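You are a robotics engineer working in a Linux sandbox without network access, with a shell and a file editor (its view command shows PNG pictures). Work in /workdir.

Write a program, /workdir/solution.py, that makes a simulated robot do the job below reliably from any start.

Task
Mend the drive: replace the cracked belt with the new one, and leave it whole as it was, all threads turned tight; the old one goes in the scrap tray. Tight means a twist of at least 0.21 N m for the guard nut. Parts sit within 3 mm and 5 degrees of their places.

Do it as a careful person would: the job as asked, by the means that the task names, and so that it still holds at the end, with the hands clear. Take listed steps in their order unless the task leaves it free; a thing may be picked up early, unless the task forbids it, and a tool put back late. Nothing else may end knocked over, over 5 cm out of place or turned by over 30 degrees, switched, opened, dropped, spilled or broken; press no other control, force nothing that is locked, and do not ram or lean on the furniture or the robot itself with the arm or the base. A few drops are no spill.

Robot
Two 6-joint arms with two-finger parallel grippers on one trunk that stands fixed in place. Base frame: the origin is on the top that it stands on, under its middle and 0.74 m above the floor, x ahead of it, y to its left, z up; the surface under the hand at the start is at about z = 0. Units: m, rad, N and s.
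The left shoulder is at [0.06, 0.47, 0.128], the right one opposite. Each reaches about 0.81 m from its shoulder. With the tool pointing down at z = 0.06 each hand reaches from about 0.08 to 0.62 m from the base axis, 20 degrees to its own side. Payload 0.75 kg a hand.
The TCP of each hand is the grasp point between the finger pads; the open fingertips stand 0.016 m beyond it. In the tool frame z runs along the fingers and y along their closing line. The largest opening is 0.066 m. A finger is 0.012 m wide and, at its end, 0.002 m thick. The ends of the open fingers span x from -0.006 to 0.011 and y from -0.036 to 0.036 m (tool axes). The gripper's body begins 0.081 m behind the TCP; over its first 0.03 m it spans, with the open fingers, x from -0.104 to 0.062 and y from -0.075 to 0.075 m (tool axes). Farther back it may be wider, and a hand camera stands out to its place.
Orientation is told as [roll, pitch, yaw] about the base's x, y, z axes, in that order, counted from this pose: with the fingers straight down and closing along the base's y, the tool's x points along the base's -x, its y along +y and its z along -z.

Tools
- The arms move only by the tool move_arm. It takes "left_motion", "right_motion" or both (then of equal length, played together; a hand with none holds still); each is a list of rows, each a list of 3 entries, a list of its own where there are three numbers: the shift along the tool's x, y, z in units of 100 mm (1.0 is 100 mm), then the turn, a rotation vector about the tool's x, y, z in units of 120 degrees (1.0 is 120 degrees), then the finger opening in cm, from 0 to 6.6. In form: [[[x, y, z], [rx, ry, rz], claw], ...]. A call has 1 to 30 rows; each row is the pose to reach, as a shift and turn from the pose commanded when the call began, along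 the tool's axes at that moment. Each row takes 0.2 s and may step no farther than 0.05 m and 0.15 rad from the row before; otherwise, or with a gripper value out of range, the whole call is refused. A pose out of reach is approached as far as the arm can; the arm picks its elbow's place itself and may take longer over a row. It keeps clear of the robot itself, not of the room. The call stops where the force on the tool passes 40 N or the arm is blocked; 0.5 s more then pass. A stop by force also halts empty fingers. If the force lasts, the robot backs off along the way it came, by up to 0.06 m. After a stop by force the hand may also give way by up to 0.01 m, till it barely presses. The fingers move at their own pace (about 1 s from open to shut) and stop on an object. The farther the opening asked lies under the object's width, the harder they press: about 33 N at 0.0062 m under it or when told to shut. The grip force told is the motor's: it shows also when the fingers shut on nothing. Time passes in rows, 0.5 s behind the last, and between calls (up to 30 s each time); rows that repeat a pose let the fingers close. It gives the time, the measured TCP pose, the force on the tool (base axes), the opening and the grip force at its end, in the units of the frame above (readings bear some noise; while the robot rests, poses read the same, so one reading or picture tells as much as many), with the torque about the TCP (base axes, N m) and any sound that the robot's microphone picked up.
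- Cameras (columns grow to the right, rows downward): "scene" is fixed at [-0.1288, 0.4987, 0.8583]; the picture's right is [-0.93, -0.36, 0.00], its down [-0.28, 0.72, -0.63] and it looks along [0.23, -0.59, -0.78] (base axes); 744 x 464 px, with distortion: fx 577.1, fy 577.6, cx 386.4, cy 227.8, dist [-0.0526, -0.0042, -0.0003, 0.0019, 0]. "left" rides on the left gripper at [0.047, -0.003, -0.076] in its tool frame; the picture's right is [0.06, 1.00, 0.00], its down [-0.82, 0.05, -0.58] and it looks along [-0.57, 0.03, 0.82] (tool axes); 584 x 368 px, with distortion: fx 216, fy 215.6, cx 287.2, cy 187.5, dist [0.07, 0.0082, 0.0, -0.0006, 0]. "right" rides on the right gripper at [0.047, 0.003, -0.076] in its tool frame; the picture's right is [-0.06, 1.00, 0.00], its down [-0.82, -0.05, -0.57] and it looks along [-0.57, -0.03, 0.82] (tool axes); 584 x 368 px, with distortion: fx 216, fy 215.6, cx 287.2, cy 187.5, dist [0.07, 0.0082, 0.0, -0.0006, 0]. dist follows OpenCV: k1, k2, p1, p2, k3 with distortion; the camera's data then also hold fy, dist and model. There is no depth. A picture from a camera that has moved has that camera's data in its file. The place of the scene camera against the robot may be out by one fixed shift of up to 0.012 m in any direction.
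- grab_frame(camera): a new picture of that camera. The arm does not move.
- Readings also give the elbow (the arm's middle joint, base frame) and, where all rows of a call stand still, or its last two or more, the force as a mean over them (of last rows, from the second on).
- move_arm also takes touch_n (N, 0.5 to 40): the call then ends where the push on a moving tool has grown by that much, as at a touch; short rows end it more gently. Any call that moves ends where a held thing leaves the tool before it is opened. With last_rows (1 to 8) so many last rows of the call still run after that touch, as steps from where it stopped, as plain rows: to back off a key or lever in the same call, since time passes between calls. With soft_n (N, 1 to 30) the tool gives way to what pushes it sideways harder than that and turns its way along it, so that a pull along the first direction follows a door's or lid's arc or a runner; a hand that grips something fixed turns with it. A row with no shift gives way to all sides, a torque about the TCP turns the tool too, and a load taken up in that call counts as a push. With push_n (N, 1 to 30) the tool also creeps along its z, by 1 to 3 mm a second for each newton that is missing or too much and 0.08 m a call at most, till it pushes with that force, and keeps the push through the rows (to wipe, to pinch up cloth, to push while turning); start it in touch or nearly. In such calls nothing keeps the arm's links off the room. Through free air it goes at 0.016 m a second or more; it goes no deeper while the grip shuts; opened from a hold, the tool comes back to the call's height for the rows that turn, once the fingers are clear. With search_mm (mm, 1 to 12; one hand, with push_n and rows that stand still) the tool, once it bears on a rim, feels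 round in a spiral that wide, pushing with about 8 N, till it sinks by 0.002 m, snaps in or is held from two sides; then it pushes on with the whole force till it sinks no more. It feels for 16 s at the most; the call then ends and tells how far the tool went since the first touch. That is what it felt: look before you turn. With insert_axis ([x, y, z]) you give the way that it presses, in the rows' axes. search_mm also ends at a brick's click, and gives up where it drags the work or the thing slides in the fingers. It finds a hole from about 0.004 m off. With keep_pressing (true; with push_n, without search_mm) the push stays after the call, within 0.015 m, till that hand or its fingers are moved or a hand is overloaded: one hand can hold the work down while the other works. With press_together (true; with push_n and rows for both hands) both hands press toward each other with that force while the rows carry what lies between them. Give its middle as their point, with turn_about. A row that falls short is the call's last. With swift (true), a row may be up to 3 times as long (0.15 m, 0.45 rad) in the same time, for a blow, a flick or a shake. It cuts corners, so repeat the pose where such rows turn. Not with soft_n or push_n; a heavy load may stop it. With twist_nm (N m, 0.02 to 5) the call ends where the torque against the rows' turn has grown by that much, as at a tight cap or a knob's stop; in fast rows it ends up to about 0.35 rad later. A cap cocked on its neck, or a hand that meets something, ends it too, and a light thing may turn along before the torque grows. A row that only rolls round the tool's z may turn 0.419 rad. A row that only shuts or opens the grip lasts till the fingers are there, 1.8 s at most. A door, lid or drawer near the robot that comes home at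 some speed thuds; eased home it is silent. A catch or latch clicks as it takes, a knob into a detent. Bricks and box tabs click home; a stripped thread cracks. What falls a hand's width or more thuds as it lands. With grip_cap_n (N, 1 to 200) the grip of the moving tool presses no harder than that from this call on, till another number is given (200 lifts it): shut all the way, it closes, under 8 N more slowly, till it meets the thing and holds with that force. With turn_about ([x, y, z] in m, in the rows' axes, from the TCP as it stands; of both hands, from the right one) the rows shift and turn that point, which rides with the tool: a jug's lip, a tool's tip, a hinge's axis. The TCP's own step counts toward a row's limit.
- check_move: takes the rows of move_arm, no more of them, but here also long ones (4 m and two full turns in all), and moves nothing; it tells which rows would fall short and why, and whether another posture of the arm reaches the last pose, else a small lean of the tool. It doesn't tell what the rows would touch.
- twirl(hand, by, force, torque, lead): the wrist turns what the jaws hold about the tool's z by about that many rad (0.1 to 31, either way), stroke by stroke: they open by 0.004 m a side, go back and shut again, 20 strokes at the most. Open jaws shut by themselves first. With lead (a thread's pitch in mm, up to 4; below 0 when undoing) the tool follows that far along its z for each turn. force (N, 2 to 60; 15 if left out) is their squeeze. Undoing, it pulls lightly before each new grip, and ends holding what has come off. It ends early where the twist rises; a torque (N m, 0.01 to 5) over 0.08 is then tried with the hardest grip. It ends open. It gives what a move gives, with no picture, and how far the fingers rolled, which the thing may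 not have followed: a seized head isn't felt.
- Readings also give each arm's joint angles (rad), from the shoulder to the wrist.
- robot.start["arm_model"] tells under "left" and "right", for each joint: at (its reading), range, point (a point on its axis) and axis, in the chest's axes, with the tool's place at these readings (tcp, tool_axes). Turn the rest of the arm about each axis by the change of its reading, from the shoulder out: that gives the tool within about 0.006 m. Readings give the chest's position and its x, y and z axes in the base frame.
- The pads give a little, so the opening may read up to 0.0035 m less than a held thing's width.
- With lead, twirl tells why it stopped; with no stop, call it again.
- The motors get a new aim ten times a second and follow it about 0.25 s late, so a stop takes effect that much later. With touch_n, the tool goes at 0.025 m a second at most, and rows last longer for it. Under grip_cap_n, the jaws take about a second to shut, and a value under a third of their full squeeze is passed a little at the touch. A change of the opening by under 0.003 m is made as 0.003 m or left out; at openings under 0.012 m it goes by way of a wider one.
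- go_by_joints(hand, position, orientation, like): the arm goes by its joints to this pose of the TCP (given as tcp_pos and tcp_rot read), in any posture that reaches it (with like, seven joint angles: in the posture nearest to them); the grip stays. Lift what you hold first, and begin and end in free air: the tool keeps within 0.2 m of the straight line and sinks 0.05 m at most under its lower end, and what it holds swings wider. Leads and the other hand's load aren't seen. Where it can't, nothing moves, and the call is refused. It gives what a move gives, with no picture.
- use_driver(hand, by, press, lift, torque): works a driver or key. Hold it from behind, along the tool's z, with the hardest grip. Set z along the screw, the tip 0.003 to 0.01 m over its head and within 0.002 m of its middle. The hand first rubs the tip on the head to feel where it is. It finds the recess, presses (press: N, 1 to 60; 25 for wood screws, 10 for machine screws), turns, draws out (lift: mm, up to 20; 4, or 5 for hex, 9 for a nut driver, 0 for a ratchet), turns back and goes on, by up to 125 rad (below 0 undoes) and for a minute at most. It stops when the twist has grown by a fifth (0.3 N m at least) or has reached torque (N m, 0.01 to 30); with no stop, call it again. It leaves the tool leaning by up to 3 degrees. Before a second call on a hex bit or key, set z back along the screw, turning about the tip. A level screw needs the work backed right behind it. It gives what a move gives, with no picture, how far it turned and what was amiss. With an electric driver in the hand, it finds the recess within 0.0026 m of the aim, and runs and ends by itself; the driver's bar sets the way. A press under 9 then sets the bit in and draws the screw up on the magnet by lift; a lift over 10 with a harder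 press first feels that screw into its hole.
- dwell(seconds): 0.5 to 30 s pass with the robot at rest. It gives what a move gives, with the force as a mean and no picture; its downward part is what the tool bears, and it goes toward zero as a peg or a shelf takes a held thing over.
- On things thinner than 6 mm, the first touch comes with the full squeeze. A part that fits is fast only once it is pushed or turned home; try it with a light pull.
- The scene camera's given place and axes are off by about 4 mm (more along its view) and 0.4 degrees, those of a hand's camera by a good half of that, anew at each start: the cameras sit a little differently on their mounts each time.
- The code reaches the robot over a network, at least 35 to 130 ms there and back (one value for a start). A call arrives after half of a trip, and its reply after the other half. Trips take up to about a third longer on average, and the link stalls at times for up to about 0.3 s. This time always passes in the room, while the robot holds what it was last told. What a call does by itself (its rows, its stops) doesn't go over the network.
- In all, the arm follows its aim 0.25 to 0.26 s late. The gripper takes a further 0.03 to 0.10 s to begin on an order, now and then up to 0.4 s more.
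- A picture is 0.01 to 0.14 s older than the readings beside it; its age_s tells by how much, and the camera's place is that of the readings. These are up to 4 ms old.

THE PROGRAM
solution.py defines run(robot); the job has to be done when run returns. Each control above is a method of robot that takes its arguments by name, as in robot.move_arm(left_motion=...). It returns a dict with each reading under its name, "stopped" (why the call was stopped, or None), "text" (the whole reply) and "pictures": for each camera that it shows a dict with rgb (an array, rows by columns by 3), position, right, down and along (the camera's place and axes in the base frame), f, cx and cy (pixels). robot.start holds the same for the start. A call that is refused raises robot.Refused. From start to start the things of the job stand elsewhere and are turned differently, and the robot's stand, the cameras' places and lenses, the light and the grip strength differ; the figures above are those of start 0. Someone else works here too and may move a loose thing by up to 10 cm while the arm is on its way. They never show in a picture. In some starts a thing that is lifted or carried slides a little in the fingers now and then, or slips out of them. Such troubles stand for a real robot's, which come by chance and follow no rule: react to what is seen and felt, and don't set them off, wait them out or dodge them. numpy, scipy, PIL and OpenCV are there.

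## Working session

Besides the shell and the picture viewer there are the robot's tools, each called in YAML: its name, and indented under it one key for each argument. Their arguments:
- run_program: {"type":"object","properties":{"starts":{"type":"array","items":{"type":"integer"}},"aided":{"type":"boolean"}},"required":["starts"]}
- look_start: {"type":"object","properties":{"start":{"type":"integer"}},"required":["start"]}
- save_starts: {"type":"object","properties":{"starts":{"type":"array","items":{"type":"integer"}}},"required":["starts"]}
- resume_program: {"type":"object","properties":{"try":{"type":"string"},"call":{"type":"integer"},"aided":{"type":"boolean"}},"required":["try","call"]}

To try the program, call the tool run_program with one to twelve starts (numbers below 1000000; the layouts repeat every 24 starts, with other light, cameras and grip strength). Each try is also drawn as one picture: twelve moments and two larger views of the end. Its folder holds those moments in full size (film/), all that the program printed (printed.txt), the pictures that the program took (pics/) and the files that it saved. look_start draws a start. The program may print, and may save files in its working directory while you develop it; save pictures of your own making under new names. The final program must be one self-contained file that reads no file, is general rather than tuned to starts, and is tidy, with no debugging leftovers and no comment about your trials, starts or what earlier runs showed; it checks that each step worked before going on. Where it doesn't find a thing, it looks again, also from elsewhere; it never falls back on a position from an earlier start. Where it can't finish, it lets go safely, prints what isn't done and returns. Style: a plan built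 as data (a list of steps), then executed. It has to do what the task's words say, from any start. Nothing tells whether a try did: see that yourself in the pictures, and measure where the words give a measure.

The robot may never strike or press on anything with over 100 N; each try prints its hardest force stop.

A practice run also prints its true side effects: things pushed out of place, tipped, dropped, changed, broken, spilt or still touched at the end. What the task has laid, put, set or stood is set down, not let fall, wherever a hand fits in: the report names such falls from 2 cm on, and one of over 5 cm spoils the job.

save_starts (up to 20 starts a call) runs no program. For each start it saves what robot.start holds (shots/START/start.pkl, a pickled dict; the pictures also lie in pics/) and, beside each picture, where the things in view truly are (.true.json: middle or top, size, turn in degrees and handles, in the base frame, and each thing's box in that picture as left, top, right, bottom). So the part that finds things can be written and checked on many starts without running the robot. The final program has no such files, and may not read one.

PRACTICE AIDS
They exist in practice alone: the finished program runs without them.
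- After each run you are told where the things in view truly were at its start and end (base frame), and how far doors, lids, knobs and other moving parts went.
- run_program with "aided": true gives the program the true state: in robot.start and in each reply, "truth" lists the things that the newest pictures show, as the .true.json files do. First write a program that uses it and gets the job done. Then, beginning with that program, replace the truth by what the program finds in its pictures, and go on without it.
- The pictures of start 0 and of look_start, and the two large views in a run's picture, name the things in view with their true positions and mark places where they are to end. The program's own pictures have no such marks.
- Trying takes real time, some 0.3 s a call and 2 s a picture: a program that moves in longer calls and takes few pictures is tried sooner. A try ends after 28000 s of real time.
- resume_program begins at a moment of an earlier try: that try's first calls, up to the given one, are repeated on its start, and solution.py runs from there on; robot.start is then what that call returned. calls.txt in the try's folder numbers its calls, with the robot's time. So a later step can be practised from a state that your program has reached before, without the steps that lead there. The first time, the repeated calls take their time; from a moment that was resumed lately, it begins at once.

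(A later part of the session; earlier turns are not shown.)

```bash
cd /workdir && cut -c1-190 runs/019_start0/dev.txt | head -230
```

```text
== 0 look over the table (call 0, 0 s)
  .1 5s survey>hop l rows 21 [310.3 470.8 306.2] F [3.9, 0.0, 3.2] Tz 0.0 gap 65.9 
  .3 11s survey>hop r rows 23 [ 309.9 -472.9  306.1] F [4.1, 0.9, 3.4] Tz -0.02 gap 65.9 
  .5 14s survey>hop l rows 13 [101.1 254.1 277.2] F [1.4, -4.4, 3.0] Tz -0.01 gap 65.9 
    fit 6.1 l rough guard 482/0.99, drive 119/0.98, first nut 61/1.00, second nut 85/1.00 
    look True arm [-0.4  2.4  1.4  0.7  0.1  0.1] guard err[-7.4 -0.2 -0. ] -1.6 tilt 0/0.0 off[ 0. -0. -0.  0.  0. -0.]
  .7 18s survey>hop l rows 2 [ 90.6 250.5 276.4] F [0.3, -4.2, 2.3] Tz -0.01 gap 65.9 
    fit 8.1 l rough drive 120/0.99, guard 484/0.99, first nut 61/1.00, second nut 86/1.00 
    look True arm [-0.2  0.4 -0.1  0.  -0.   1.1] 
  .9 26s survey>hop l rows 16 [105.  170.9 289.2] F [0.0, 4.2, -3.3] Tz -0.01 gap 65.9 
    fit 10.1 l drive 97/0.99, guard 736/0.98, first nut 122/1.00, second nut 71/1.00 
    look True arm [ 0.2 -3.3 -0.8 -0.1 -0.1  0.2] 
  .11 33s survey>hop l rows 15 [104.9 172.9 290.1] F [-0.2, 0.1, -1.3] Tz 0.03 gap 65.9 
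  .12 37s survey>hop l rows 14 [105.6 173.9 287.4] F [0.7, -4.2, 2.9] Tz 0.01 gap 65.9 
    fit 13.1 l drive 93/1.00, guard 610/0.99, first nut 96/0.93, second nut 93/1.00 
    look True arm [-1.  -0.9 -0.2  0.2  0.1 -0.2] 
    fit 13.2 l scrap tray 345/0.14, drive 93/1.00, guard 610/0.99, first nut 96/0.93, second nut 93/1.00 BAD
    look False arm [0. 0. 0. 0. 0. 0.] scrap tray err[-19.  102.   -0.5] 12.0 tilt 0/0.0
    fit 13.3 l scrap tray 353/0.13, drive 93/1.00, guard 610/0.99, first nut 96/0.93, second nut 93/1.00 BAD
    look False arm [0. 0. 0. 0. 0. 0.] scrap tray err[-19.  102.   -0.5] 12.0 tilt 0/0.0
  .14 45s survey>hop l rows 16 [ 92.1 254.1 278.1] F [1.8, -5.0, 2.4] Tz -0.02 gap 65.9 
  .15 49s survey>hop r rows 14 [  82.3 -251.1  279.6] F [1.3, 4.1, 3.3] Tz 0.0 gap 65.9 
    fit 16.1 r rough drive 92/0.96, guard 312/0.96, first nut 63/1.00, second nut 21/1.00 
    look True arm [ -5.4 -12.2   2.6  -3.6   1.2   4.6] 
    fit 16.2 r scrap tray 634/0.94, drive 92/0.96, guard 312/0.96, first nut 65/1.00, second nut 20/1.00 
    look True arm [ 0.   1.3  1.7 -0.2 -0.1 -0. ] scrap tray err[-8.6 -5.3 -0.5] -0.7 tilt 0/0.0
    fit 16.3 r new belt 326/1.00, drive 92/0.96, guard 312/0.96, first nut 65/1.00, second nut 20/1.00 
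    look True arm [-0.3  0.1 -0.2  0.  -0.   0. ] new belt err[-9.4 -2.3 -0.5] -1.0 tilt 0/0.0
  .17 59s survey>hop r rows 15 [  94.  -158.3  285.9] F [-0.7, -4.5, -3.6] Tz -0.06 gap 65.9 
    fit 18.1 r drive 134/0.97, guard 582/0.98, first nut 101/1.00, second nut 0/0.00 
    look True arm [ 3.9  2.  -1.9  0.1 -0.2  0.1] 
  .19 64s survey>hop r rows 15 [  93.4 -162.7  286.5] F [0.2, 2.7, 0.4] Tz 0.03 gap 65.9 
  .20 67s survey>hop r rows 14 [  92.6 -164.8  286.9] F [-0.1, 4.5, 2.3] Tz 0.0 gap 65.9 
    fit 21.1 r drive 129/0.96, guard 572/0.85, first nut 104/1.00, second nut 0/0.00 
    look True arm [ 0.8  0.2 -0.6  0.4 -0.2  0.1] 
  .22 71s survey>hop r rows 15 [  80.7 -242.5  277.3] F [0.2, 4.2, 2.3] Tz -0.04 gap 65.9 
  .23 78s survey>travel l rows 16 [309.1 468.2 307.7] F [-2.3, -0.7, -2.7] Tz 0.01 gap 65.9 
  .24 80s survey>travel r rows 8 [  89.3 -181.7  190.6] F [-0.2, -0.3, 3.0] Tz -0.01 gap 65.9 
    fit 25.1 r drive 80/0.96, guard 283/0.99, first nut 90/1.00, second nut 39/1.00 
    look True arm [ 0.5  0.7 -0.7 -0.2 -0.1 -0.2] 
  .26 85s survey>travel r rows 11 [  98.6 -100.9  192.3] F [0.0, -4.7, -2.2] Tz 0.03 gap 65.9 
    fit 27.1 r drive 138/0.98, guard 349/0.90, first nut 104/1.00, second nut 44/1.00 
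    look True arm [ 2.5  0.7  0.   0.2 -0.1  0.1] 
  .28 89s survey>travel r rows 6 [102.5 -13.1 179.7] F [-0.6, -7.8, -3.3] Tz 0.01 gap 65.9 
    fit 29.1 r drive 176/1.00, guard 681/0.98, first nut 146/1.00, second nut 37/1.00 
    look True arm [2.6 0.3 0.5 0.2 0.1 0.3] 
  .30 96s survey>travel r rows 21 [ 318.1 -464.2  301. ] F [5.2, 0.8, 2.7] Tz -0.02 gap 65.9 
  .31 100s survey>travel l rows 15 [103.8 188.5 187.9] F [0.6, -0.8, 2.4] Tz -0.02 gap 65.9 
    fit 32.1 l drive 140/1.00, guard 634/0.99, first nut 21/1.00, second nut 154/0.90 
    look True arm [-0.4  0.3  0.2 -0.3 -0.1  0. ] 
  .33 105s survey>travel l rows 11 [113.4 111.1 188.8] F [-0.7, 5.4, -2.0] Tz 0.02 gap 65.9 
    fit 34.1 l drive 0/0.00, guard 706/0.97, first nut 104/1.00, second nut 0/0.00 
    look True arm [-0.2 -0.   0.2 -0.2  0.  -0. ] 
  .35 109s survey>travel l rows 7 [128.6  22.2 176.6] F [-1.3, 5.9, -1.9] Tz -0.01 gap 65.9 
    fit 36.1 l drive 0/0.00, guard 459/0.99, first nut 128/0.97, second nut 0/0.00 
    look True arm [-0.5 -0.   0.8 -0.1 -0.   0.1] 
   cpu 42.8
== 1 take off the first nut (call 36, 109 s)
  .37 116s reach_for>travel l rows 3 [117.8 -15.9 164. ] F [-0.2, 6.9, -1.8] Tz 0.02 gap 45.0 
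    fit 38.1 l first nut 171/0.94, drive 0/0.00, guard 321/0.98, second nut 0/0.00 
    look True arm [ 0.2 -0.   0.3 -0.   0.   0.1] first nut err[-5.9  1.5  0.2] 0.0 tilt 0/0.0 off[-0.   0.1  0.2 -0.  -0.  -0. ]
  .39 117s unscrew>reach_for l rows 3 [116.4 -14.1 145. ] F [0.8, 1.1, 0.5] Tz 0.04 gap 45.0 
  .40 119s unscrew>reach_for l rows 6 [118.6 -15.6 130. ] F [1.1, -2.6, 2.0] Tz -0.01 gap 45.0 
  .41 120s _trimmed>trim l rows 2 [118.6 -13.6 126.3] F [0.2, -4.0, 2.9] Tz 0.04 gap 45.0 
  .42 121s _trimmed>trim l rows 2 [118.2 -13.6 126. ] F [0.7, -1.1, 1.4] Tz -0.03 gap 45.0 
  .43 122s _trimmed>trim l rows 2 [116.6 -13.9 126. ] F [0.0, 3.5, -2.0] Tz 0.03 gap 45.0 
  .44 123s _trimmed>trim l rows 2 [116.5 -13.9 126.1] F [-0.9, 0.3, -0.1] Tz 0.02 gap 45.0 
  .45 124s _trimmed>trim l rows 2 [116.5 -13.7 126.2] F [-0.6, 2.4, -2.2] Tz 0.01 gap 45.0 
  .46 125s _trimmed>trim l rows 2 [116.9 -13.8 126.4] F [-0.5, -0.8, -0.8] Tz 0.0 gap 45.0 
  .47 126s _trimmed>trim l rows 2 [118.2 -14.4 128.1] F [-1.4, 0.3, -0.8] Tz 0.03 gap 45.0 
    trim True [ 1.2 -1.4  1.   0.1 -0.  -0. ] -> [ 0.8 -0.2 -0.8  0.3 -0.1  0.1]
    fit 48.1 l first nut 176/0.92, drive 0/0.00, guard 275/1.00, second nut 0/0.00 
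    look True arm [-0.  -0.2 -0.3 -0.  -0.  -0. ] first nut err[-5.9  1.5  0.2] 0.0 tilt 0/0.0 off[-0.   0.1  0.2 -0.  -0.  -0. ]
  .49 128s spin>roll l rows 7 [120.  -15.3 127.6] F [0.9, -3.1, -0.4] Tz 0.0 gap 45.0 
  .50 132s spin>roll l rows 15 [117.4 -15.9 128.6] F [-0.3, -4.2, 1.0] Tz 0.0 gap 28.7 
  .51 136s spin>roll l rows 15 [119.6 -15.  128.5] F [1.1, -6.7, 2.3] Tz -0.03 gap 38.6 
  .52 140s spin>roll l rows 15 [117.2 -15.2 129.1] F [1.4, -4.0, -0.3] Tz -0.05 gap 28.7 
  .53 144s spin>roll l rows 15 [118.6 -14.6 129.9] F [-0.3, 0.6, -0.8] Tz 0.01 gap 38.8 
  .54 147s spin>roll l rows 15 [117.4 -14.9 131.1] F [-1.3, 2.8, -0.5] Tz -0.01 gap 28.7 
  .55 151s spin>roll l rows 15 [119.3 -14.5 130.8] F [0.6, -5.3, 1.8] Tz 0.0 gap 38.8 
  .56 155s spin>roll l rows 15 [117.2 -15.  132. ] F [0.4, 1.3, 0.3] Tz -0.02 gap 28.7 
  .57 158s spin>roll l rows 15 [118.5 -13.9 132.5] F [0.1, -0.9, 0.2] Tz 0.03 gap 38.6 
  .58 162s spin>roll l rows 15 [117.7 -14.3 133.6] F [-1.7, 1.7, -4.5] Tz -0.04 gap 28.9 
  .59 166s spin>roll l rows 15 [119.3 -14.  134.2] F [-0.7, 0.9, -2.0] Tz 0.01 gap 37.8 
  .60 170s spin>roll l rows 15 [117.4 -14.5 135.3] F [-0.1, 2.8, 0.7] Tz -0.04 gap 28.7 
  .61 174s spin>roll l rows 15 [118.6 -13.9 136.1] F [0.0, -1.9, 1.5] Tz -0.02 gap 38.8 
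  .62 178s spin>roll l rows 15 [117.8 -13.8 137.2] F [-0.3, -0.2, -0.8] Tz -0.01 gap 28.7 
  .63 179s spin>roll l rows 1 [118.8 -14.2 137.2] F [-1.0, 2.3, -1.3] Tz -0.04 gap 38.6 
  .64 180s unscrew>roll l rows 7 [119.2 -13.5 137.5] F [0.4, -1.3, 0.1] Tz 0.01 gap 44.6 
    fit 65.1 l first nut 185/0.95, drive 0/0.00, guard 295/1.00, second nut 0/0.00 
    look True arm [ 0.   0.   0.2 -0.  -0.  -0.1] first nut err[-5.6  1.7  0.8] 0.0 tilt 0/0.2 off[ 0.1 -0.1  7.8 -0.1  0.2 -0. ]
  .66 182s _trimmed>trim l rows 2 [118.5 -14.1 138. ] F [-0.2, 6.0, -3.0] Tz -0.03 gap 44.6 
    trim True [ 1.7  0.3  0.9 -0.3 -0.2 -0. ] -> [ 0.9 -0.3  1.4 -0.3 -0.2 -0.4]
  .67 183s close_on>set_claw l rows 1 [117.3 -14.3 138.3] F [-0.4, 4.5, -0.1] Tz 0.01 gap 28.7 
  .68 185s unscrew>lift l rows 8 [117.5 -14.2 159.3] F [-0.4, 1.1, -2.7] Tz 0.01 gap 28.7 
  .69 186s unscrew>lift l rows 3 [117.6 -14.3 179.4] F [-1.0, 4.0, -2.9] Tz 0.0 gap 28.7 
    fit 70.1 l first nut 110/1.00, drive 0/0.00, guard 315/0.99, second nut 0/0.00 
    look True arm [-0.   0.2  0.2 -0.1 -0.   0.2] first nut err[-5.6  1.  -0.4] 0.0 tilt 0/1.5 off[  -0.3   -0.2   48.6    2.2   -0.3 -170.8]
  .71 195s set_down>travel l rows 14 [-19.3 244.1  57.4] F [-2.0, -2.4, 0.1] Tz 0.0 gap 28.7 
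    fit 72.1 l first nut 110/1.00, drive 245/0.99, guard 0/0.00, second nut 0/0.00 
    look True arm [-0.4  0.2 -0.2  0.1  0.1 -0.1] first nut err[-6.1  2.3 -0.6] 0.0 tilt 1/0.8
  .73 198s park>set_down l rows 6 [-20.  242.2  28.8] F [-0.6, -0.7, 2.9] Tz -0.03 gap 28.7 
  .74 199s set_down>sink l rows 5 [-19.7 242.9  24.1] F [-0.1, 1.2, 2.4] Tz 0.0 gap 28.7 
  .75 200s set_down>sink l rows 2 [-19.8 242.1  22.7] F [0.1, 1.3, 7.7] Tz -0.03 gap 28.7 
  .76 201s set_down>sink l rows 3 [-19.9 241.9  22.6] F [2.1, 1.5, 14.6] Tz 0.02 gap 28.7 
  .77 202s set_down>sink l rows 3 [-20.6 240.9  22.7] F [2.5, 3.9, 20.5] Tz -0.03 gap 28.7 
  .78 204s set_down>sink l rows 3 [-20.8 240.   22.6] F [2.0, 6.9, 25.6] Tz 0.0 gap 28.7 
  .79 205s let_go>relax l rows 2 [-20.8 240.   22.6] F [-2.7, -1.1, 13.0] Tz 0.01 gap 28.7 
  .80 206s open_and_rise>set_claw l rows 1 [-20.8 239.9  22.6] F [0.7, -0.8, 0.9] Tz -0.01 gap 44.6 
  .81 208s let_go>open_and_rise l rows 7 [-19.2 241.1  55.2] F [0.2, -0.8, -4.5] Tz -0.01 gap 44.6 
    fit 82.1 l first nut 169/1.00, drive 231/0.99, guard 0/0.00, second nut 0/0.00 
    look True arm [-0.3 -0.6 -0.1 -0.  -0.   0. ] first nut err[-5.8  2.2  0. ] 0.0 tilt 0/0.0
   cpu 8.7
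== 2 take off the second nut (call 82, 208 s)
  .83 213s reach_for>travel l rows 9 [117.  211.8 162.1] F [-1.7, 3.4, -1.7] Tz 0.02 gap 44.6 
    fit 84.1 l second nut 169/1.00, drive 195/0.99, guard 640/1.00 
    look True arm [ 0.4  0.4 -0.3 -0.1 -0.1  0.1] second nut err[-4.8  1.1 -0. ] 0.0 tilt 0/0.0 off[ 0.   0.1 -0.   0.   0.  -0. ]
  .85 214s unscrew>reach_for l rows 3 [117.3 210.7 149.1] F [0.0, -0.6, 3.3] Tz 0.03 gap 44.6 
  .86 216s unscrew>reach_for l rows 6 [117.3 209.4 128.6] F [-0.3, -1.0, 3.7] Tz -0.02 gap 44.6 
    trim True [-0.2  0.2 -0.3  0.1  0.  -0.1] -> [-0.2  0.2 -0.3  0.1  0.  -0.1]
    fit 87.1 l second nut 186/1.00, drive 229/0.99, guard 714/0.99 
    look True arm [-0.1 -0.3 -0.1  0.1  0.1 -0.1] second nut err[-4.8  1.1 -0. ] 0.0 tilt 0/0.0 off[ 0.  0. -0.  0.  0. -0.]
  .88 219s spin>roll l rows 7 [117.6 209.1 127.2] F [-0.8, 1.1, -0.3] Tz -0.02 gap 44.6 
  .89 223s spin>roll l rows 15 [117.6 209.  127.8] F [-0.1, 3.1, 3.1] Tz -0.03 gap 28.3 
  .90 227s spin>roll l rows 15 [117.5 209.5 127.4] F [0.1, 0.1, -0.3] Tz 0.0 gap 38.4 
  .91 231s spin>roll l rows 15 [117.6 209.5 128.2] F [0.9, 1.9, 5.8] Tz -0.02 gap 28.7 
  .92 236s spin>roll l rows 15 [117.5 209.6 128.1] F [-0.5, 1.5, 0.8] Tz 0.02 gap 38.8 
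  .93 239s spin>roll l rows 15 [117.5 209.7 128.9] F [-0.7, 2.5, 6.3] Tz -0.01 gap 28.9 
  .94 244s spin>roll l rows 15 [117.3 209.9 128.9] F [0.9, 0.7, -0.3] Tz 0.0 gap 37.8 
  .95 248s spin>roll l rows 15 [117.7 209.6 129.7] F [0.6, 2.8, 5.5] Tz -0.04 gap 28.7 
  .96 252s spin>roll l rows 15 [116.4 209.6 130.1] F [0.7, -0.2, 0.4] Tz 0.03 gap 38.6 
  .97 256s spin>roll l rows 15 [117.6 210.  130.8] F [2.9, 3.9, -1.1] Tz 0.0 gap 28.9 
  .98 260s spin>roll l rows 15 [117.3 210.2 130.8] F [1.5, -1.4, 0.8] Tz 0.0 gap 37.8 
  .99 264s spin>roll l rows 15 [117.7 210.  131.4] F [0.2, 0.3, 0.3] Tz -0.05 gap 28.9 
  .100 268s spin>roll l rows 15 [116.5 210.1 131.3] F [1.0, -1.8, 1.0] Tz 0.05 gap 37.8 
  .101 272s spin>roll l rows 15 [117.  210.3 132.4] F [-0.8, 1.6, -0.7] Tz 0.03 gap 28.7 
  .102 275s spin>roll l rows 15 [116.4 209.8 132. ] F [0.0, -1.9, 0.6] Tz 0.0 gap 38.6 
  .103 279s spin>roll l rows 15 [117.4 210.  133. ] F [0.8, -0.2, 0.7] Tz -0.03 gap 28.9 
  .104 280s spin>roll l rows 1 [116.9 210.  132.9] F [0.3, -2.3, 0.2] Tz -0.03 gap 37.8 
  .105 282s unscrew>roll l rows 7 [116.8 210.  132.8] F [-0.1, -0.1, -0.7] Tz -0.02 gap 44.8 
    fit 106.1 l second nut 187/1.00, drive 219/1.00, guard 623/0.97 
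    look True arm [ 0.3 -0.1  0.2  0.1  0.1 -0.2] second nut err[-4.9  0.9  0.8] 0.0 tilt 0/0.2 off[-0.1  0.1  7.8 -0.1 -0.2  0. ]
  .107 284s _trimmed>trim l rows 2 [117.  210.4 134.1] F [-1.6, 1.1, -2.6] Tz 0.03 gap 44.8 
  .108 285s _trimmed>trim l rows 2 [117.6 210.5 134.3] F [0.2, -1.4, -2.1] Tz 0.03 gap 44.8 
  .109 286s _trimmed>trim l rows 2 [117.6 209.9 135.1] F [0.5, -1.2, -1.8] Tz -0.01 gap 44.8 
  .110 286s _trimmed>trim l rows 2 [117.4 208.  136.7] F [1.6, -2.7, 0.1] Tz 0.0 gap 44.8 
  .111 288s _trimmed>trim l rows 2 [117.2 208.1 138.7] F [0.9, -3.8, 1.2] Tz -0.02 gap 44.8 
  .112 288s _trimmed>trim l rows 2 [116.5 209.  137.9] F [0.7, -5.0, 1.2] Tz 0.01 gap 44.8 
    trim True [-0.4  0.7 -3.9  0.9  0.4  0. ] -> [-0.7 -0.4  1.2 -0.3  0.1 -0.2]
  .113 290s close_on>set_claw l rows 1 [117.1 209.5 137.2] F [1.2, -3.3, 0.7] Tz 0.03 gap 28.7 
  .114 293s unscrew>lift l rows 8 [117.4 208.4 162.3] F [0.0, -2.1, -3.5] Tz -0.01 gap 28.7 
  .115 294s unscrew>lift l rows 3 [116.8 207.6 181.5] F [0.0, -0.3, -3.0] Tz 0.02 gap 28.7 
    fit 116.1 l second nut 110/1.00, drive 187/1.00, guard 468/1.00 
    look True arm [ 0.1  0.2 -0.  -0.1  0.1  0.1] second nut err[-4.1  0.6 -0.5] 0.0 tilt 1/1.0 off[  -2.6    0.2   51.5   -1.3   -0.7 -165.3]
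  .117 302s set_down>travel l rows 10 [-34.7 180.   59.8] F [0.3, -0.2, 1.7] Tz 0.03 gap 28.7 
    fit 118.1 l second nut 110/1.00, drive 190/0.99, guard 0/0.00 
    look True arm [-0.4 -0.1 -0.2  0.   0.2 -0.1] second nut err[-5.9  0.7 -0.5] 0.0 tilt 1/0.9
  .119 304s park>set_down l rows 6 [-33.3 182.2  28.9] F [0.3, -0.2, 2.7] Tz -0.05 gap 28.7 
  .120 305s set_down>sink l rows 3 [-32.9 183.   25.2] F [-0.4, -1.3, 2.0] Tz 0.02 gap 28.7 
  .121 306s set_down>sink l rows 3 [-33.2 182.1  21.5] F [-0.1, 0.3, 7.9] Tz -0.02 gap 28.7 
  .122 308s set_down>sink l rows 3 [-33.2 182.   21.4] F [1.2, 3.4, 17.9] Tz 0.03 gap 28.7 
  .123 309s set_down>sink l rows 3 [-33.4 181.2  21.3] F [-0.1, 3.1, 22.9] Tz 0.0 gap 28.7 
  .124 310s let_go>relax l rows 2 [-33.4 181.2  21.3] F [-1.1, -0.2, 12.5] Tz -0.03 gap 28.7 
  .125 312s open_and_rise>set_claw l rows 1 [-33.4 181.1  21.4] F [0.6, 0.5, -0.3] Tz -0.03 gap 44.6 
  .126 314s let_go>open_and_rise l rows 7 [-32.7 181.5  53. ] F [-0.4, 0.1, -3.4] Tz -0.01 gap 44.6 
    fit 127.1 l second nut 172/1.00, drive 176/0.99, guard 0/0.00 
    look True arm [-0.2 -0.3  0.1 -0.   0.1  0. ] second nut err[-5.7  1.3  0. ] 0.0 tilt 0/0.0
   cpu 9.7
== 3 take off the guard (call 127, 314 s)
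  .128 319s reach_for>travel l rows 13 [118.  101.7 158.4] F [-0.1, -0.3, 2.5] Tz -0.01 gap 35.5 
    fit 129.1 l guard 647/0.98, drive 0/0.00 
    look True arm [ 0.5  0.1 -0.3 -0.1 -0.1 -0. ] guard err[-5.3  0.8 -0.2] -0.3 tilt 0/0.1 off[-0.1  0.1 -0.2 -0.   0.1 -0. ]
  .130 321s take>reach_for l rows 3 [116.8  98.  148.5] F [0.9, 0.0, 2.7] Tz 0.0 gap 35.5 
  .131 322s take>reach_for l rows 6 [117.1  96.2 127. ] F [-0.9, -0.5, 3.2] Tz -0.01 gap 35.5 
  .132 323s _trimmed>trim l rows 2 [117.1  98.2 125.1] F [0.5, -2.1, 1.7] Tz 0.05 gap 35.5 
  .133 324s _trimmed>trim l rows 2 [117.2  98.4 124.9] F [-0.1, -1.3, 0.1] Tz 0.01 gap 35.5 
  .134 325s _trimmed>trim l rows 2 [117.4  98.5 125.1] F [0.4, 1.8, -1.1] Tz 0.02 gap 35.5 
  .135 326s _trimmed>trim l rows 2 [118.   98.7 125.9] F [1.1, 2.3, -1.3] Tz -0.03 gap 35.5 
  .136 327s _trimmed>trim l rows 2 [117.6  97.9 126.7] F [-0.6, 3.2, -2.0] Tz 0.01 gap 35.5 
    trim True [-0.3 -1.3 -1.1 -0.   0.2 -0. ] -> [ 0.3  0.4 -1.3  0.5 -0.1  0. ]
    fit 137.1 l guard 697/0.96, drive 0/0.00 
    look True arm [-0.2 -0.1  0.1 -0.   0.1 -0.1] guard err[-5.3  0.8 -0.2] -0.3 tilt 0/0.1 off[-0.1  0.1 -0.2 -0.   0.1 -0. ]
  .138 329s close_on>set_claw l rows 1 [117.6  97.7 127. ] F [-0.2, 0.5, -0.3] Tz 0.0 gap 13.7 
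  .139 331s take>lift l rows 8 [117.   98.1 144.3] F [0.0, 0.3, -6.6] Tz -0.01 gap 13.7 
  .140 332s take>lift l rows 3 [116.   98.  161.3] F [-0.1, -0.1, -6.3] Tz -0.04 gap 13.7 
    fit 141.1 l guard 498/0.94, drive 0/0.00 
    look True arm [0. 0. 0. 0. 0. 0.] guard err[-5.9  0.4  0.5] -0.4 tilt 1/1.4 off[ 1.1  1.6 34.5  0.  -1.4 -0.1]
  .142 341s set_down>travel l rows 24 [313.4 339.6  70.4] F [-0.3, -0.8, 0.3] Tz 0.01 gap 13.7 
    fit 143.1 l guard 497/0.97, drive 0/0.00 
    look True arm [0. 0. 0. 0. 0. 0.] guard err[-2.2 -0.1  0.7] -0.7 tilt 2/1.6
  .144 344s park>set_down l rows 6 [313.4 339.   42.2] F [0.7, 0.1, 0.5] Tz 0.02 gap 13.7 
  .145 345s set_down>sink l rows 5 [313.4 339.1  37.5] F [1.3, -0.2, 0.7] Tz -0.03 gap 13.7 
  .146 346s set_down>sink l rows 3 [313.2 339.2  36.9] F [0.4, 0.0, 9.6] Tz 0.01 gap 13.7 
  .147 348s set_down>sink l rows 3 [313.2 339.1  36.8] F [-3.2, 3.1, 21.1] Tz 0.0 gap 13.7 
  .148 349s set_down>sink l rows 3 [313.3 339.1  36.8] F [-4.0, 3.7, 25.2] Tz 0.02 gap 13.7 
  .149 350s let_go>relax l rows 2 [313.3 339.1  36.9] F [1.8, 1.1, 12.8] Tz 0.11 gap 13.7 
  .150 352s open_and_rise>set_claw l rows 1 [313.3 339.1  37. ] F [0.1, 1.0, -0.6] Tz 0.0 gap 35.5 
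  .151 354s let_go>open_and_rise l rows 7 [310.7 338.2  68.5] F [0.2, 0.4, -3.1] Tz 0.0 gap 35.5 
    fit 152.1 l guard 655/0.95, drive 0/0.00 
    look True arm [ 0.1 -0.2 -0.   0.  -0.2 -0. ] guard err[-2.9 -0.2  0. ] -0.8 tilt 0/0.0
   cpu 7.3
== 4 look at the pulleys (call 152, 354 s)
  .153 359s inspect_pulleys>travel l rows 14 [101.9 190.9 177. ] F [0.1, -0.4, 2.8] Tz -0.01 gap 35.5 
    fit 154.1 l large flange 150/0.06, small flange 150/0.21, drive 171/1.00, cracked belt 286/0.20 BAD
    look False arm [0. 0. 0. 0. 0. 0.] large flange err[-5.5  8.7 -0. ] 0.0 tilt 0/0.0 off[0. 0. 0. 0. 0. 0.]|small flange err[-5.   8.7 -0. ] 0.0 tilt 0/0.0 off[0. 0. 0. 0. 0. 0.]
    fit 154.2 l large flange 180/0.90, small flange 108/0.96, drive 175/0.98, cracked belt 271/0.73 
    look True arm [ 0.2  0.5 -0.4 -0.1  0.  -0. ] large flange err[-5.   0.5 -0. ] 0.0 tilt 0/0.0 off[ 0.1  0.  -0.  -0.   0.   0. ]|small flange err[-5.6  0.5  0. ] 0.0 tilt 0/0.0 off[ 0.1 
   cpu 2.7
== 5 take off the large flange (call 154, 359 s)
  .155 364s reach_for>travel l rows 5 [116.8 151.3 127.8] F [0.8, -0.2, 2.3] Tz -0.02 gap 39.5 
    fit 156.1 l large flange 265/0.99, drive 9/0.84, small flange 116/0.86, cracked belt 149/0.89 
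    look True arm [-0.  -0.1  0.5  0.1  0.2  0. ] large flange err[-5.1  0.6 -0. ] 0.0 tilt 0/0.0 off[ 0.  0. -0. -0.  0.  0.]
  .157 366s take>reach_for l rows 3 [117.7 149.7 115. ] F [0.8, -0.1, 3.3] Tz -0.02 gap 39.5 
  .158 367s take>reach_for l rows 6 [118.2 149.   94.2] F [-1.0, -1.8, 3.3] Tz -0.01 gap 39.5 
    trim True [ 0.8 -0.  -0.4  0.2 -0.1  0. ] -> [ 0.8 -0.  -0.4  0.2 -0.1  0. ]
    fit 159.1 l large flange 292/0.95, drive 8/0.95, small flange 122/0.99, cracked belt 195/0.87 
    look True arm [-0.4 -0.1 -0.3 -0.1  0.1 -0. ] large flange err[-5.1  0.5 -0. ] 0.0 tilt 0/0.0 off[ 0.2 -0.  -0.  -0.   0.   0. ]
  .160 369s close_on>set_claw l rows 1 [117.5 149.4  92.9] F [-0.6, 3.2, 5.1] Tz 0.03 gap 22.6 
  .161 371s take>lift l rows 8 [117.9 148.6 113.3] F [-0.5, -0.7, -3.5] Tz 0.04 gap 22.6 !! heard: pop
  .162 372s take>lift l rows 3 [117.9 149.  130.7] F [0.6, -0.7, -3.7] Tz 0.02 gap 22.6 
    fit 163.1 l large flange 273/1.00, drive 8/0.86, small flange 63/0.94, cracked belt 227/0.72 
    look True arm [ 0.3  0.4 -0.2 -0.2 -0.1  0. ] large flange err[-4.3  0.6 -0.4] 0.0 tilt 0/0.9 off[ 0.   0.6 37.6 -0.9  0.  15. ]
  .164 380s set_down>travel l rows 17 [300.  457.2  53.4] F [0.2, -1.2, 1.3] Tz 0.03 gap 22.6 
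    fit 165.1 l large flange 268/1.00, drive 0/0.00, small flange 0/0.00, cracked belt 0/0.00 
    look True arm [0. 0. 0. 0. 0. 0.] large flange err[-1.8  0.4 -0.1] 0.0 tilt 1/1.7
  .166 382s park>set_down l rows 6 [301.  458.   23.9] F [0.7, 0.5, 2.5] Tz 0.0 gap 22.6 
  .167 384s set_down>sink l rows 5 [302.2 458.6  19.8] F [0.6, -0.9, 6.5] Tz 0.02 gap 22.6 
  .168 385s set_down>sink l rows 3 [302.2 458.7  19.5] F [-1.2, -2.7, 17.4] Tz 0.05 gap 22.6 
  .169 386s set_down>sink l rows 3 [302.3 458.7  19.4] F [-4.9, -0.6, 23.2] Tz 0.04 gap 22.6 
  .170 387s set_down>sink l rows 3 [302.7 458.5  19.3] F [-9.2, -1.2, 27.8] Tz 0.0 gap 22.6 
```

View /workdir/runs/019_start0/film.png

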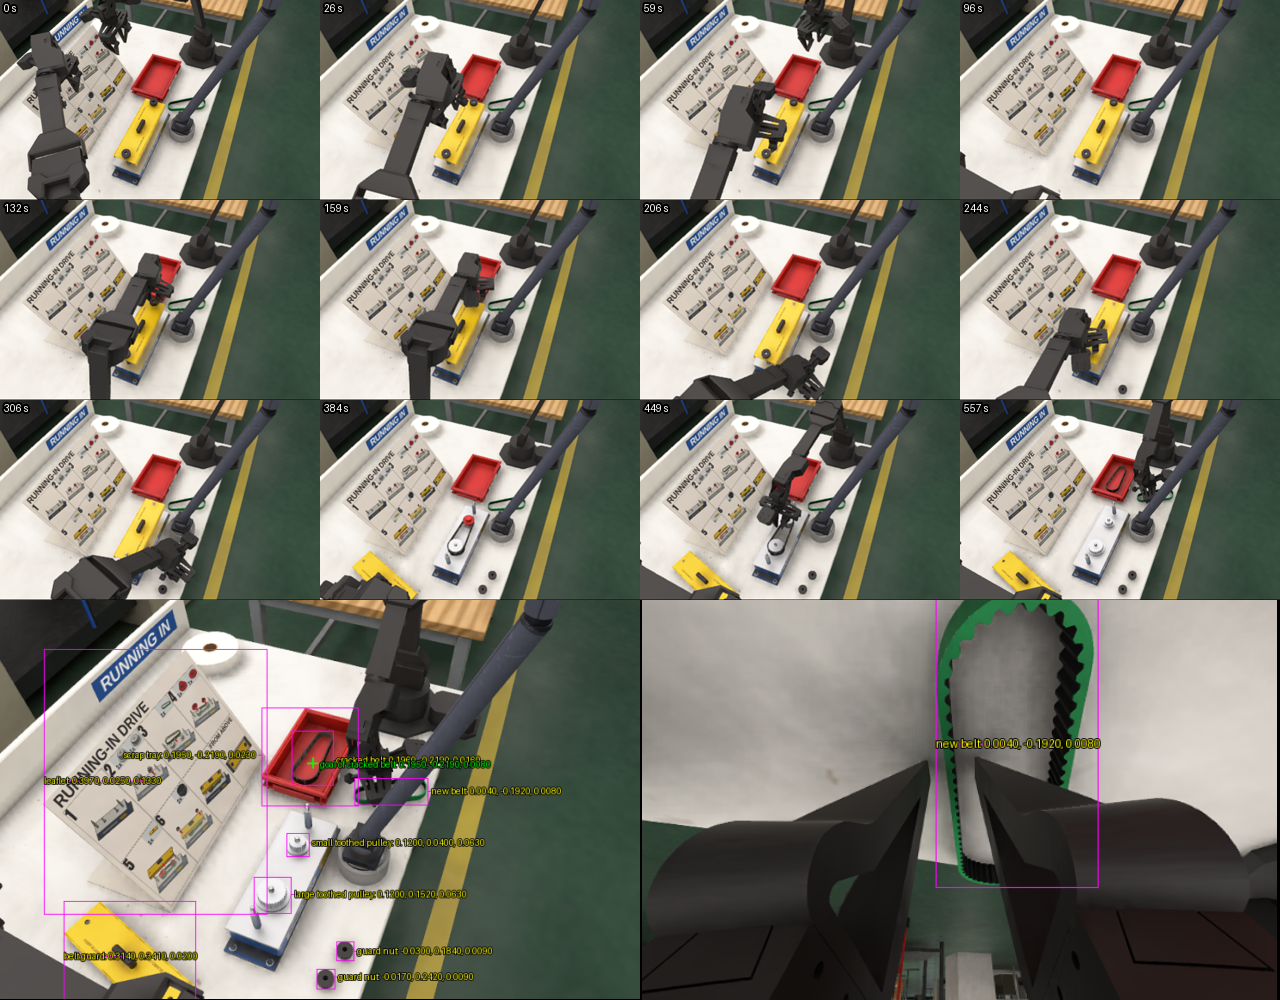

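```bash
cd /workdir && ls -la --time-style=full-iso runs/018_start0/{solution.py,dev.txt,state00.pkl,film.png} runs/019_start0/{solution.py,dev.txt,film.png,state0*.pkl} runs/019_start2/{dev.txt,film.png}| cut -c30-; cut -c1-190 runs/019_start0/dev.txt | sed -n '231,420p'
```

```text
778 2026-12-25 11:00:20.397132857 +0000 runs/018_start0/dev.txt
166 1970-01-01 00:00:00.000000000 +0000 runs/018_start0/film.png
769 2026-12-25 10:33:16.513263371 +0000 runs/018_start0/solution.py
119 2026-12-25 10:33:19.462318485 +0000 runs/018_start0/state00.pkl
807 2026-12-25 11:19:10.569163298 +0000 runs/019_start0/dev.txt
867 1970-01-01 00:00:00.000000000 +0000 runs/019_start0/film.png
779 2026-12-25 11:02:49.858458822 +0000 runs/019_start0/solution.py
119 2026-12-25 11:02:52.879838221 +0000 runs/019_start0/state00.pkl
339 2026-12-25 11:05:53.593141831 +0000 runs/019_start0/state01.pkl
040 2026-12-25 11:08:38.249146266 +0000 runs/019_start0/state02.pkl
692 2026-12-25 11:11:30.113150895 +0000 runs/019_start0/state03.pkl
302 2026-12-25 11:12:40.501152791 +0000 runs/019_start0/state04.pkl
278 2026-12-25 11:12:50.121153050 +0000 runs/019_start0/state05.pkl
482 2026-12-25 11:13:56.033810936 +0000 runs/019_start0/state06.pkl
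555 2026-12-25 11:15:19.033157061 +0000 runs/019_start0/state07.pkl
546 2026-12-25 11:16:38.390839592 +0000 runs/019_start0/state08.pkl
872 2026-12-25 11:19:07.041163203 +0000 runs/019_start2/dev.txt
516 1970-01-01 00:00:00.000000000 +0000 runs/019_start2/film.png
  .171 388s let_go>relax l rows 2 [302.8 458.5  19.4] F [-1.4, 3.0, 13.0] Tz 0.03 gap 22.6 
  .172 390s open_and_rise>set_claw l rows 1 [302.8 458.1  19.6] F [0.4, -1.0, -0.7] Tz -0.03 gap 40.5 
  .173 392s let_go>open_and_rise l rows 7 [301.1 458.3  51.2] F [0.4, 0.1, -4.3] Tz 0.0 gap 40.5 
    fit 174.1 l large flange 278/1.00, drive 0/0.00, small flange 0/0.00, cracked belt 0/0.00 
    look True arm [ 0.4 -0.7  0.3  0.  -0.1 -0.1] large flange err[-0.9 -0.3  0. ] 0.0 tilt 0/0.0
   cpu 7.1
== 6 take off the small flange (call 174, 392 s)
  .175 400s reach_for>travel l rows 22 [120.1  38.9 121.6] F [0.0, -0.9, 1.6] Tz 0.02 gap 40.5 
    fit 176.1 l small flange 209/0.97, drive 7/0.88, cracked belt 461/0.63 BAD
    fit 176.2 l small flange 209/0.97, drive 7/0.85 
    look True arm [ 0.1  0.   0.4 -0.   0.1  0.1] small flange err[-5.9 -0.1  0. ] 0.0 tilt 0/0.0 off[ 0.4 -0.2  0.  -0.   0.  -0. ]
  .177 402s take>reach_for l rows 3 [117.7  38.2 110.6] F [0.4, -1.5, 2.6] Tz -0.05 gap 40.5 
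  .178 404s take>reach_for l rows 6 [117.5  37.1  92.5] F [0.5, -0.2, 14.7] Tz -0.04 gap 40.5 
    trim True [ 0.1  0.2 -1.8  0.5  0.   0.1] -> [ 0.1  0.2 -1.8  0.5  0.   0.1]
    fit 179.1 l small flange 211/0.91, drive 7/0.97, cracked belt 458/0.58 BAD
    fit 179.2 l small flange 214/0.96, drive 7/0.92 
    look True arm [ 0.  -0.1  0.   0.3  0.1  0. ] small flange err[-5.9 -0.   0. ] 0.0 tilt 0/0.0 off[ 0.4 -0.2  0.  -0.   0.  -0. ]
  .180 406s close_on>set_claw l rows 1 [117.4  36.4  92.5] F [1.1, -0.7, 15.0] Tz -0.04 gap 23.0 
  .181 408s take>lift l rows 8 [116.8  36.7 110.1] F [-0.3, -0.2, -3.6] Tz -0.02 gap 23.0 !! heard: pop
  .182 409s take>lift l rows 3 [116.1  36.9 125.2] F [-0.2, -0.3, -3.3] Tz -0.01 gap 23.0 
    fit 183.1 l small flange 177/1.00, drive 6/0.86, cracked belt 471/0.64 BAD
    fit 183.2 l small flange 177/1.00, drive 6/0.82 
    look True arm [-0.1 -0.   0.1 -0.   0.   0. ] small flange err[-6.1 -0.7 -1.3] 0.0 tilt 0/1.2 off[ 0.2 -1.4 31.7 -0.  -1.2  0.4]
  .184 419s set_down>travel l rows 22 [395.7 423.3  51.9] F [-0.4, -0.7, 2.1] Tz 0.0 gap 23.0 
    fit 185.1 l small flange 180/1.00, drive 0/0.00, cracked belt 0/0.00 
    look True arm [0. 0. 0. 0. 0. 0.] small flange err[-1.  -1.  -1.4] 0.0 tilt 3/1.7
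  .186 421s park>set_down l rows 6 [397.4 423.7  26. ] F [0.8, -0.1, 2.0] Tz 0.04 gap 23.0 
  .187 422s set_down>sink l rows 5 [397.5 425.   20.6] F [0.2, 1.1, 2.9] Tz 0.0 gap 23.0 
  .188 423s set_down>sink l rows 3 [397.8 424.7  20. ] F [-0.3, -0.2, 5.5] Tz 0.0 gap 23.0 
  .189 425s set_down>sink l rows 3 [398.  424.6  19.7] F [-0.7, 1.2, 7.9] Tz 0.05 gap 23.0 
  .190 426s set_down>sink l rows 3 [398.9 424.3  19. ] F [-1.2, 0.2, 17.8] Tz 0.0 gap 23.0 
  .191 427s set_down>sink l rows 3 [399.  424.2  18.9] F [-3.8, 2.1, 22.9] Tz -0.02 gap 23.0 
  .192 428s let_go>relax l rows 2 [399.  424.2  19. ] F [-1.3, 2.7, 17.0] Tz -0.01 gap 23.0 
  .193 430s open_and_rise>set_claw l rows 1 [399.1 425.7  19.2] F [2.0, 0.4, 2.3] Tz -0.03 gap 39.9 
  .194 432s let_go>open_and_rise l rows 7 [397.9 422.9  48.5] F [-1.0, 1.1, -3.0] Tz -0.01 gap 40.1 
    fit 195.1 l small flange 203/1.00, drive 0/0.00, cracked belt 0/0.00 
    look True arm [-0.1  2.2  0.7  0.  -0.1  0.2] small flange err[-2.   1.8  0. ] 0.0 tilt 0/0.0
   cpu 9.1
== 7 put the cracked belt in the scrap tray (call 195, 432 s)
  .196 437s reach_for>travel l rows 12 [313.2 467.8 307. ] F [4.4, 1.2, 3.3] Tz -0.03 gap 40.1 
  .197 443s reach_for>travel r rows 25 [134.4  86.2 109.4] F [0.3, -0.2, 1.8] Tz -0.03 gap 19.6 
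    fit 198.1 r cracked belt 686/0.85, drive 8/0.48 
    look True arm [ 0.1  1.4  0.2  0.2 -0.2 -0.1] cracked belt err[-4.4  1.6 -0.4] -0.1 tilt 0/0.0 off[-0.3 -0.1  0.1  0.   0.   0. ]
  .199 445s take>reach_for r rows 3 [133.9  83.8  96.4] F [0.5, 2.4, 1.5] Tz 0.02 gap 19.6 
  .200 447s take>reach_for r rows 6 [134.2  85.6  80.3] F [0.5, 1.5, 2.6] Tz 0.01 gap 19.6 
  .201 448s _trimmed>trim r rows 2 [134.1  85.8  78.9] F [-0.2, -3.4, 0.6] Tz 0.02 gap 19.6 
  .202 449s _trimmed>trim r rows 2 [134.1  84.7  78.2] F [-0.7, -6.8, -0.5] Tz 0.02 gap 19.6 
  .203 450s _trimmed>trim r rows 2 [132.6  86.3  80.6] F [0.0, -7.3, -0.7] Tz 0.01 gap 19.6 
    trim True [ 1.  -0.6 -1.3  0.1 -0.2  0. ] -> [-0.6  0.  -0.9 -0.5  0.  -0.1]
    fit 204.1 r cracked belt 688/0.72, drive 7/0.63 
    look True arm [ 0.3 -0.   0.3 -0.   0.1 -0. ] cracked belt err[-4.4  1.6 -0.4] -0.1 tilt 0/0.0 off[-0.2 -0.1  0.1  0.  -0.   0. ]
  .205 452s close_on>set_claw r rows 1 [132.6  86.6  80.7] F [-0.2, -6.2, -0.9] Tz 0.02 gap 2.1 
  .206 454s take>lift r rows 8 [133.   88.3  99. ] F [0.5, -0.2, -3.7] Tz 0.03 gap 2.1 
  .207 455s take>lift r rows 3 [132.9  87.9 114.7] F [-0.5, -0.4, -3.5] Tz -0.01 gap 2.1 
    fit 208.1 r cracked belt 619/0.89, drive 5/0.57 
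    look True arm [ 0.1  0.   0.2 -0.   0.   0. ] cracked belt err[-4.4  0.7 -0.2] -0.4 tilt 0/0.7 off[-1.3 -0.1 34.3 -0.6 -0.3 -0.3]
  .209 461s set_down>travel r rows 15 [ 213.2 -241.    85.7] F [2.7, 4.3, 0.2] Tz 0.05 gap 2.1 
    fit 210.1 r cracked belt 632/0.89, drive 0/0.00 
    look True arm [0. 0. 0. 0. 0. 0.] cracked belt err[-5.6  0.6  2.1] -0.4 tilt 2/0.9
    fit 211.1 r scrap tray 376/0.99, drive 0/0.00 
    look True arm [ 1.  -0.4  0.6  0.2  0.1 -0.2] scrap tray err[-4.2 -1.2 -0.5] -0.1 tilt 0/0.0
  .212 464s scrap>set_down r rows 9 [ 213.4 -237.4   35.2] F [0.9, 1.0, 3.2] Tz 0.03 gap 2.1 
  .213 465s set_down>sink r rows 3 [ 214.2 -239.6   31.8] F [-0.6, 1.0, 2.8] Tz 0.14 gap 2.1 
  .214 466s set_down>sink r rows 3 [ 214.9 -239.4   30.4] F [-0.6, -1.4, 9.8] Tz 0.02 gap 2.1 
  .215 468s set_down>sink r rows 3 [ 215.3 -239.4   29.5] F [-2.1, -0.4, 9.2] Tz 0.0 gap 2.1 
  .216 469s set_down>sink r rows 3 [ 215.6 -239.1   29.1] F [-3.6, -7.2, 21.0] Tz 0.0 gap 2.1 
  .217 470s let_go>relax r rows 2 [ 215.6 -238.9   29.5] F [0.1, -0.9, 5.1] Tz 0.04 gap 2.1 
  .218 471s open_and_rise>set_claw r rows 1 [ 215.7 -239.3   29.4] F [-0.5, -2.1, 1.8] Tz 0.01 gap 20.1 
  .219 473s let_go>open_and_rise r rows 7 [ 214.8 -239.8   60.7] F [-1.4, 0.1, -3.6] Tz -0.02 gap 20.1 
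    fit 220.1 r cracked belt 749/0.91, drive 0/0.00 
    look True arm [-0.   0.6 -1.2 -0.2 -0.1  0.1] cracked belt err[-4.3 -1.2 -0.5] -0.4 tilt 0/0.0
   cpu 6.9
== 8 fit the new belt (call 220, 473 s)
  .221 482s reach_for>travel r rows 26 [  49.8 -131.2   52.1] F [0.8, 0.2, 2.4] Tz -0.04 gap 20.1 
    fit 222.1 r new belt 878/0.01, drive 0/0.00 BAD
    look False arm [-0.  -0.2  0.6 -0.2  0.   0.1] new belt err[13.7 59.5 -0.5] -1.4 tilt 0/0.0
    fit 223.1 r rough new belt 878/0.01, drive 0/0.00 BAD
    look False arm [-0. -0.  0. -0.  0.  0.] new belt err[13.7 59.5 -0.5] -1.4 tilt 0/0.0
!! TROUBLE fit the new belt the new belt is not where it was
== 8 fit the new belt (call 224, 482 s)
  .225 490s sweep>travel r rows 17 [  20.8 -127.7  297.4] F [0.6, 3.0, 1.0] Tz 0.01 gap 20.1 
  .226 494s sweep>travel r rows 17 [  -3.8 -126.4  298.1] F [-0.6, 5.6, 3.1] Tz 0.01 gap 20.1 
  .228 503s sweep>travel r rows 25 [  -0.9 -127.8  302.7] F [0.1, -4.0, -3.0] Tz -0.04 gap 20.1 
    fit 229.1 r new belt 549/0.98, drive 70/0.92 
    look True arm [-0.1 -0.4 -0.3 -0.3  0.1  0.2] new belt err[-5.1  1.1 -0.5] 0.2 tilt 0/0.0
  .230 510s reach_for>travel r rows 14 [   9.8 -150.9   54. ] F [-0.4, 0.8, 2.9] Tz 0.04 gap 20.1 
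    fit 231.1 r new belt 774/0.92, drive 0/0.00 
    look True arm [ 1.1 -2.5 -1.   0.2 -0.1 -0.5] new belt err[-6.   1.9 -0.5] 0.0 tilt 0/0.0
  .232 512s take>reach_for r rows 3 [   4.2 -149.9   40.6] F [0.1, -0.2, 2.4] Tz 0.05 gap 20.1 
  .233 513s take>reach_for r rows 6 [   4.5 -148.    21.1] F [0.5, 2.1, 2.1] Tz 0.03 gap 20.1 
  .234 514s _trimmed>trim r rows 2 [   5.2 -148.    18.9] F [-0.4, 1.3, 5.5] Tz 0.04 gap 20.1 
    trim True [-1.1  0.5  1.1  0.2 -0.  -0.1] -> [-0.4  0.5 -1.1  0.2 -0.   0.1]
    fit 235.1 r new belt 837/0.56, drive 0/0.00 BAD
    look False arm [-0.3  0.5  0.6  0.   0.1  0. ] new belt err[-6.   1.9 -0.5] 0.0 tilt 0/0.0
    fit 236.1 r rough new belt 837/0.57, drive 0/0.00 BAD
    look False arm [-0.   0.1  0.1  0.   0.   0. ] new belt err[-6.   1.9 -0.5] 0.0 tilt 0/0.0
!! TROUBLE fit the new belt the new belt is not where it was
== 8 fit the new belt (call 237, 514 s)
  .238 524s sweep>travel r rows 22 [  20.3 -244.6  298.4] F [1.9, -3.6, -3.5] Tz 0.03 gap 20.1 
    fit 239.1 r new belt 463/1.00, drive 0/0.02 
    look True arm [-0.   0.  -0.2 -0.3 -0.2 -0. ] new belt err[-3.8  0.4 -0.5] 0.1 tilt 0/0.0
  .240 532s reach_for>travel r rows 22 [   9.6 -151.3   53.3] F [-0.2, 0.6, 1.8] Tz 0.06 gap 20.1 
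    fit 241.1 r new belt 775/0.91, drive 0/0.00 
    look True arm [ 0.4 -0.4 -1.1 -0.   0.1  0.1] new belt err[-6.3  2.6 -0.5] 0.2 tilt 0/0.0
  .242 534s take>reach_for r rows 3 [   6.2 -149.    41.1] F [0.7, 1.1, 2.3] Tz 0.05 gap 20.1 
  .243 535s take>reach_for r rows 6 [   4.1 -149.4   20. ] F [-0.9, 0.2, 1.8] Tz 0.01 gap 20.1 
    trim True [-1.4 -0.9  0.2 -0.   0.2  0.2] -> [-1.4 -0.9  0.2 -0.   0.2  0.2]
    fit 244.1 r new belt 782/0.58, drive 0/0.00 BAD
    look False arm [-0.1  0.1  0.4 -0.   0.  -0. ] new belt err[-6.3  2.6 -0.5] 0.2 tilt 0/0.0
    fit 245.1 r rough new belt 782/0.56, drive 0/0.00 BAD
    look False arm [-0.   0.   0.1 -0.   0.  -0. ] new belt err[-6.3  2.6 -0.5] 0.2 tilt 0/0.0
!! TROUBLE fit the new belt the new belt is not where it was
== 8 fit the new belt (call 246, 535 s)
  .247 544s sweep>travel r rows 22 [  19.6 -245.2  300.2] F [1.7, -2.5, -3.7] Tz 0.01 gap 20.1 
    fit 248.1 r new belt 461/0.99, drive 1/0.02 
    look True arm [-0.   0.  -0.2 -0.3 -0.2 -0. ] new belt err[-3.7  0.5 -0.5] 0.2 tilt 0/0.0
  .249 552s reach_for>travel r rows 22 [   8.4 -151.5   53.5] F [0.3, 0.3, 1.6] Tz 0.01 gap 20.1 
    fit 250.1 r new belt 762/0.91, drive 0/0.00 
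    look True arm [ 0.4 -0.4 -0.8 -0.1  0.1  0.1] new belt err[-6.   2.5 -0.5] 0.2 tilt 0/0.0
  .251 554s take>reach_for r rows 3 [   6.4 -148.9   39.9] F [-0.1, -0.1, 1.8] Tz -0.01 gap 20.1 
  .252 556s take>reach_for r rows 6 [   5.6 -148.2   19.8] F [0.3, 1.8, 2.8] Tz 0.03 gap 20.1 
    trim True [-0.1  0.2 -0.  -0.1 -0.1  0. ] -> [-0.1  0.2 -0.  -0.1 -0.1  0. ]
    fit 253.1 r new belt 843/0.58, drive 0/0.00 BAD
    look False arm [-0.1  0.1  0.4 -0.   0.  -0. ] new belt err[-6.   2.5 -0.5] 0.2 tilt 0/0.0
    fit 254.1 r rough new belt 841/0.57, drive 0/0.00 BAD
    look False arm [-0.  0.  0. -0.  0. -0.] new belt err[-6.   2.5 -0.5] 0.2 tilt 0/0.0
!! TROUBLE fit the new belt the new belt is not where it was
== end (call 255, 556 s)
```

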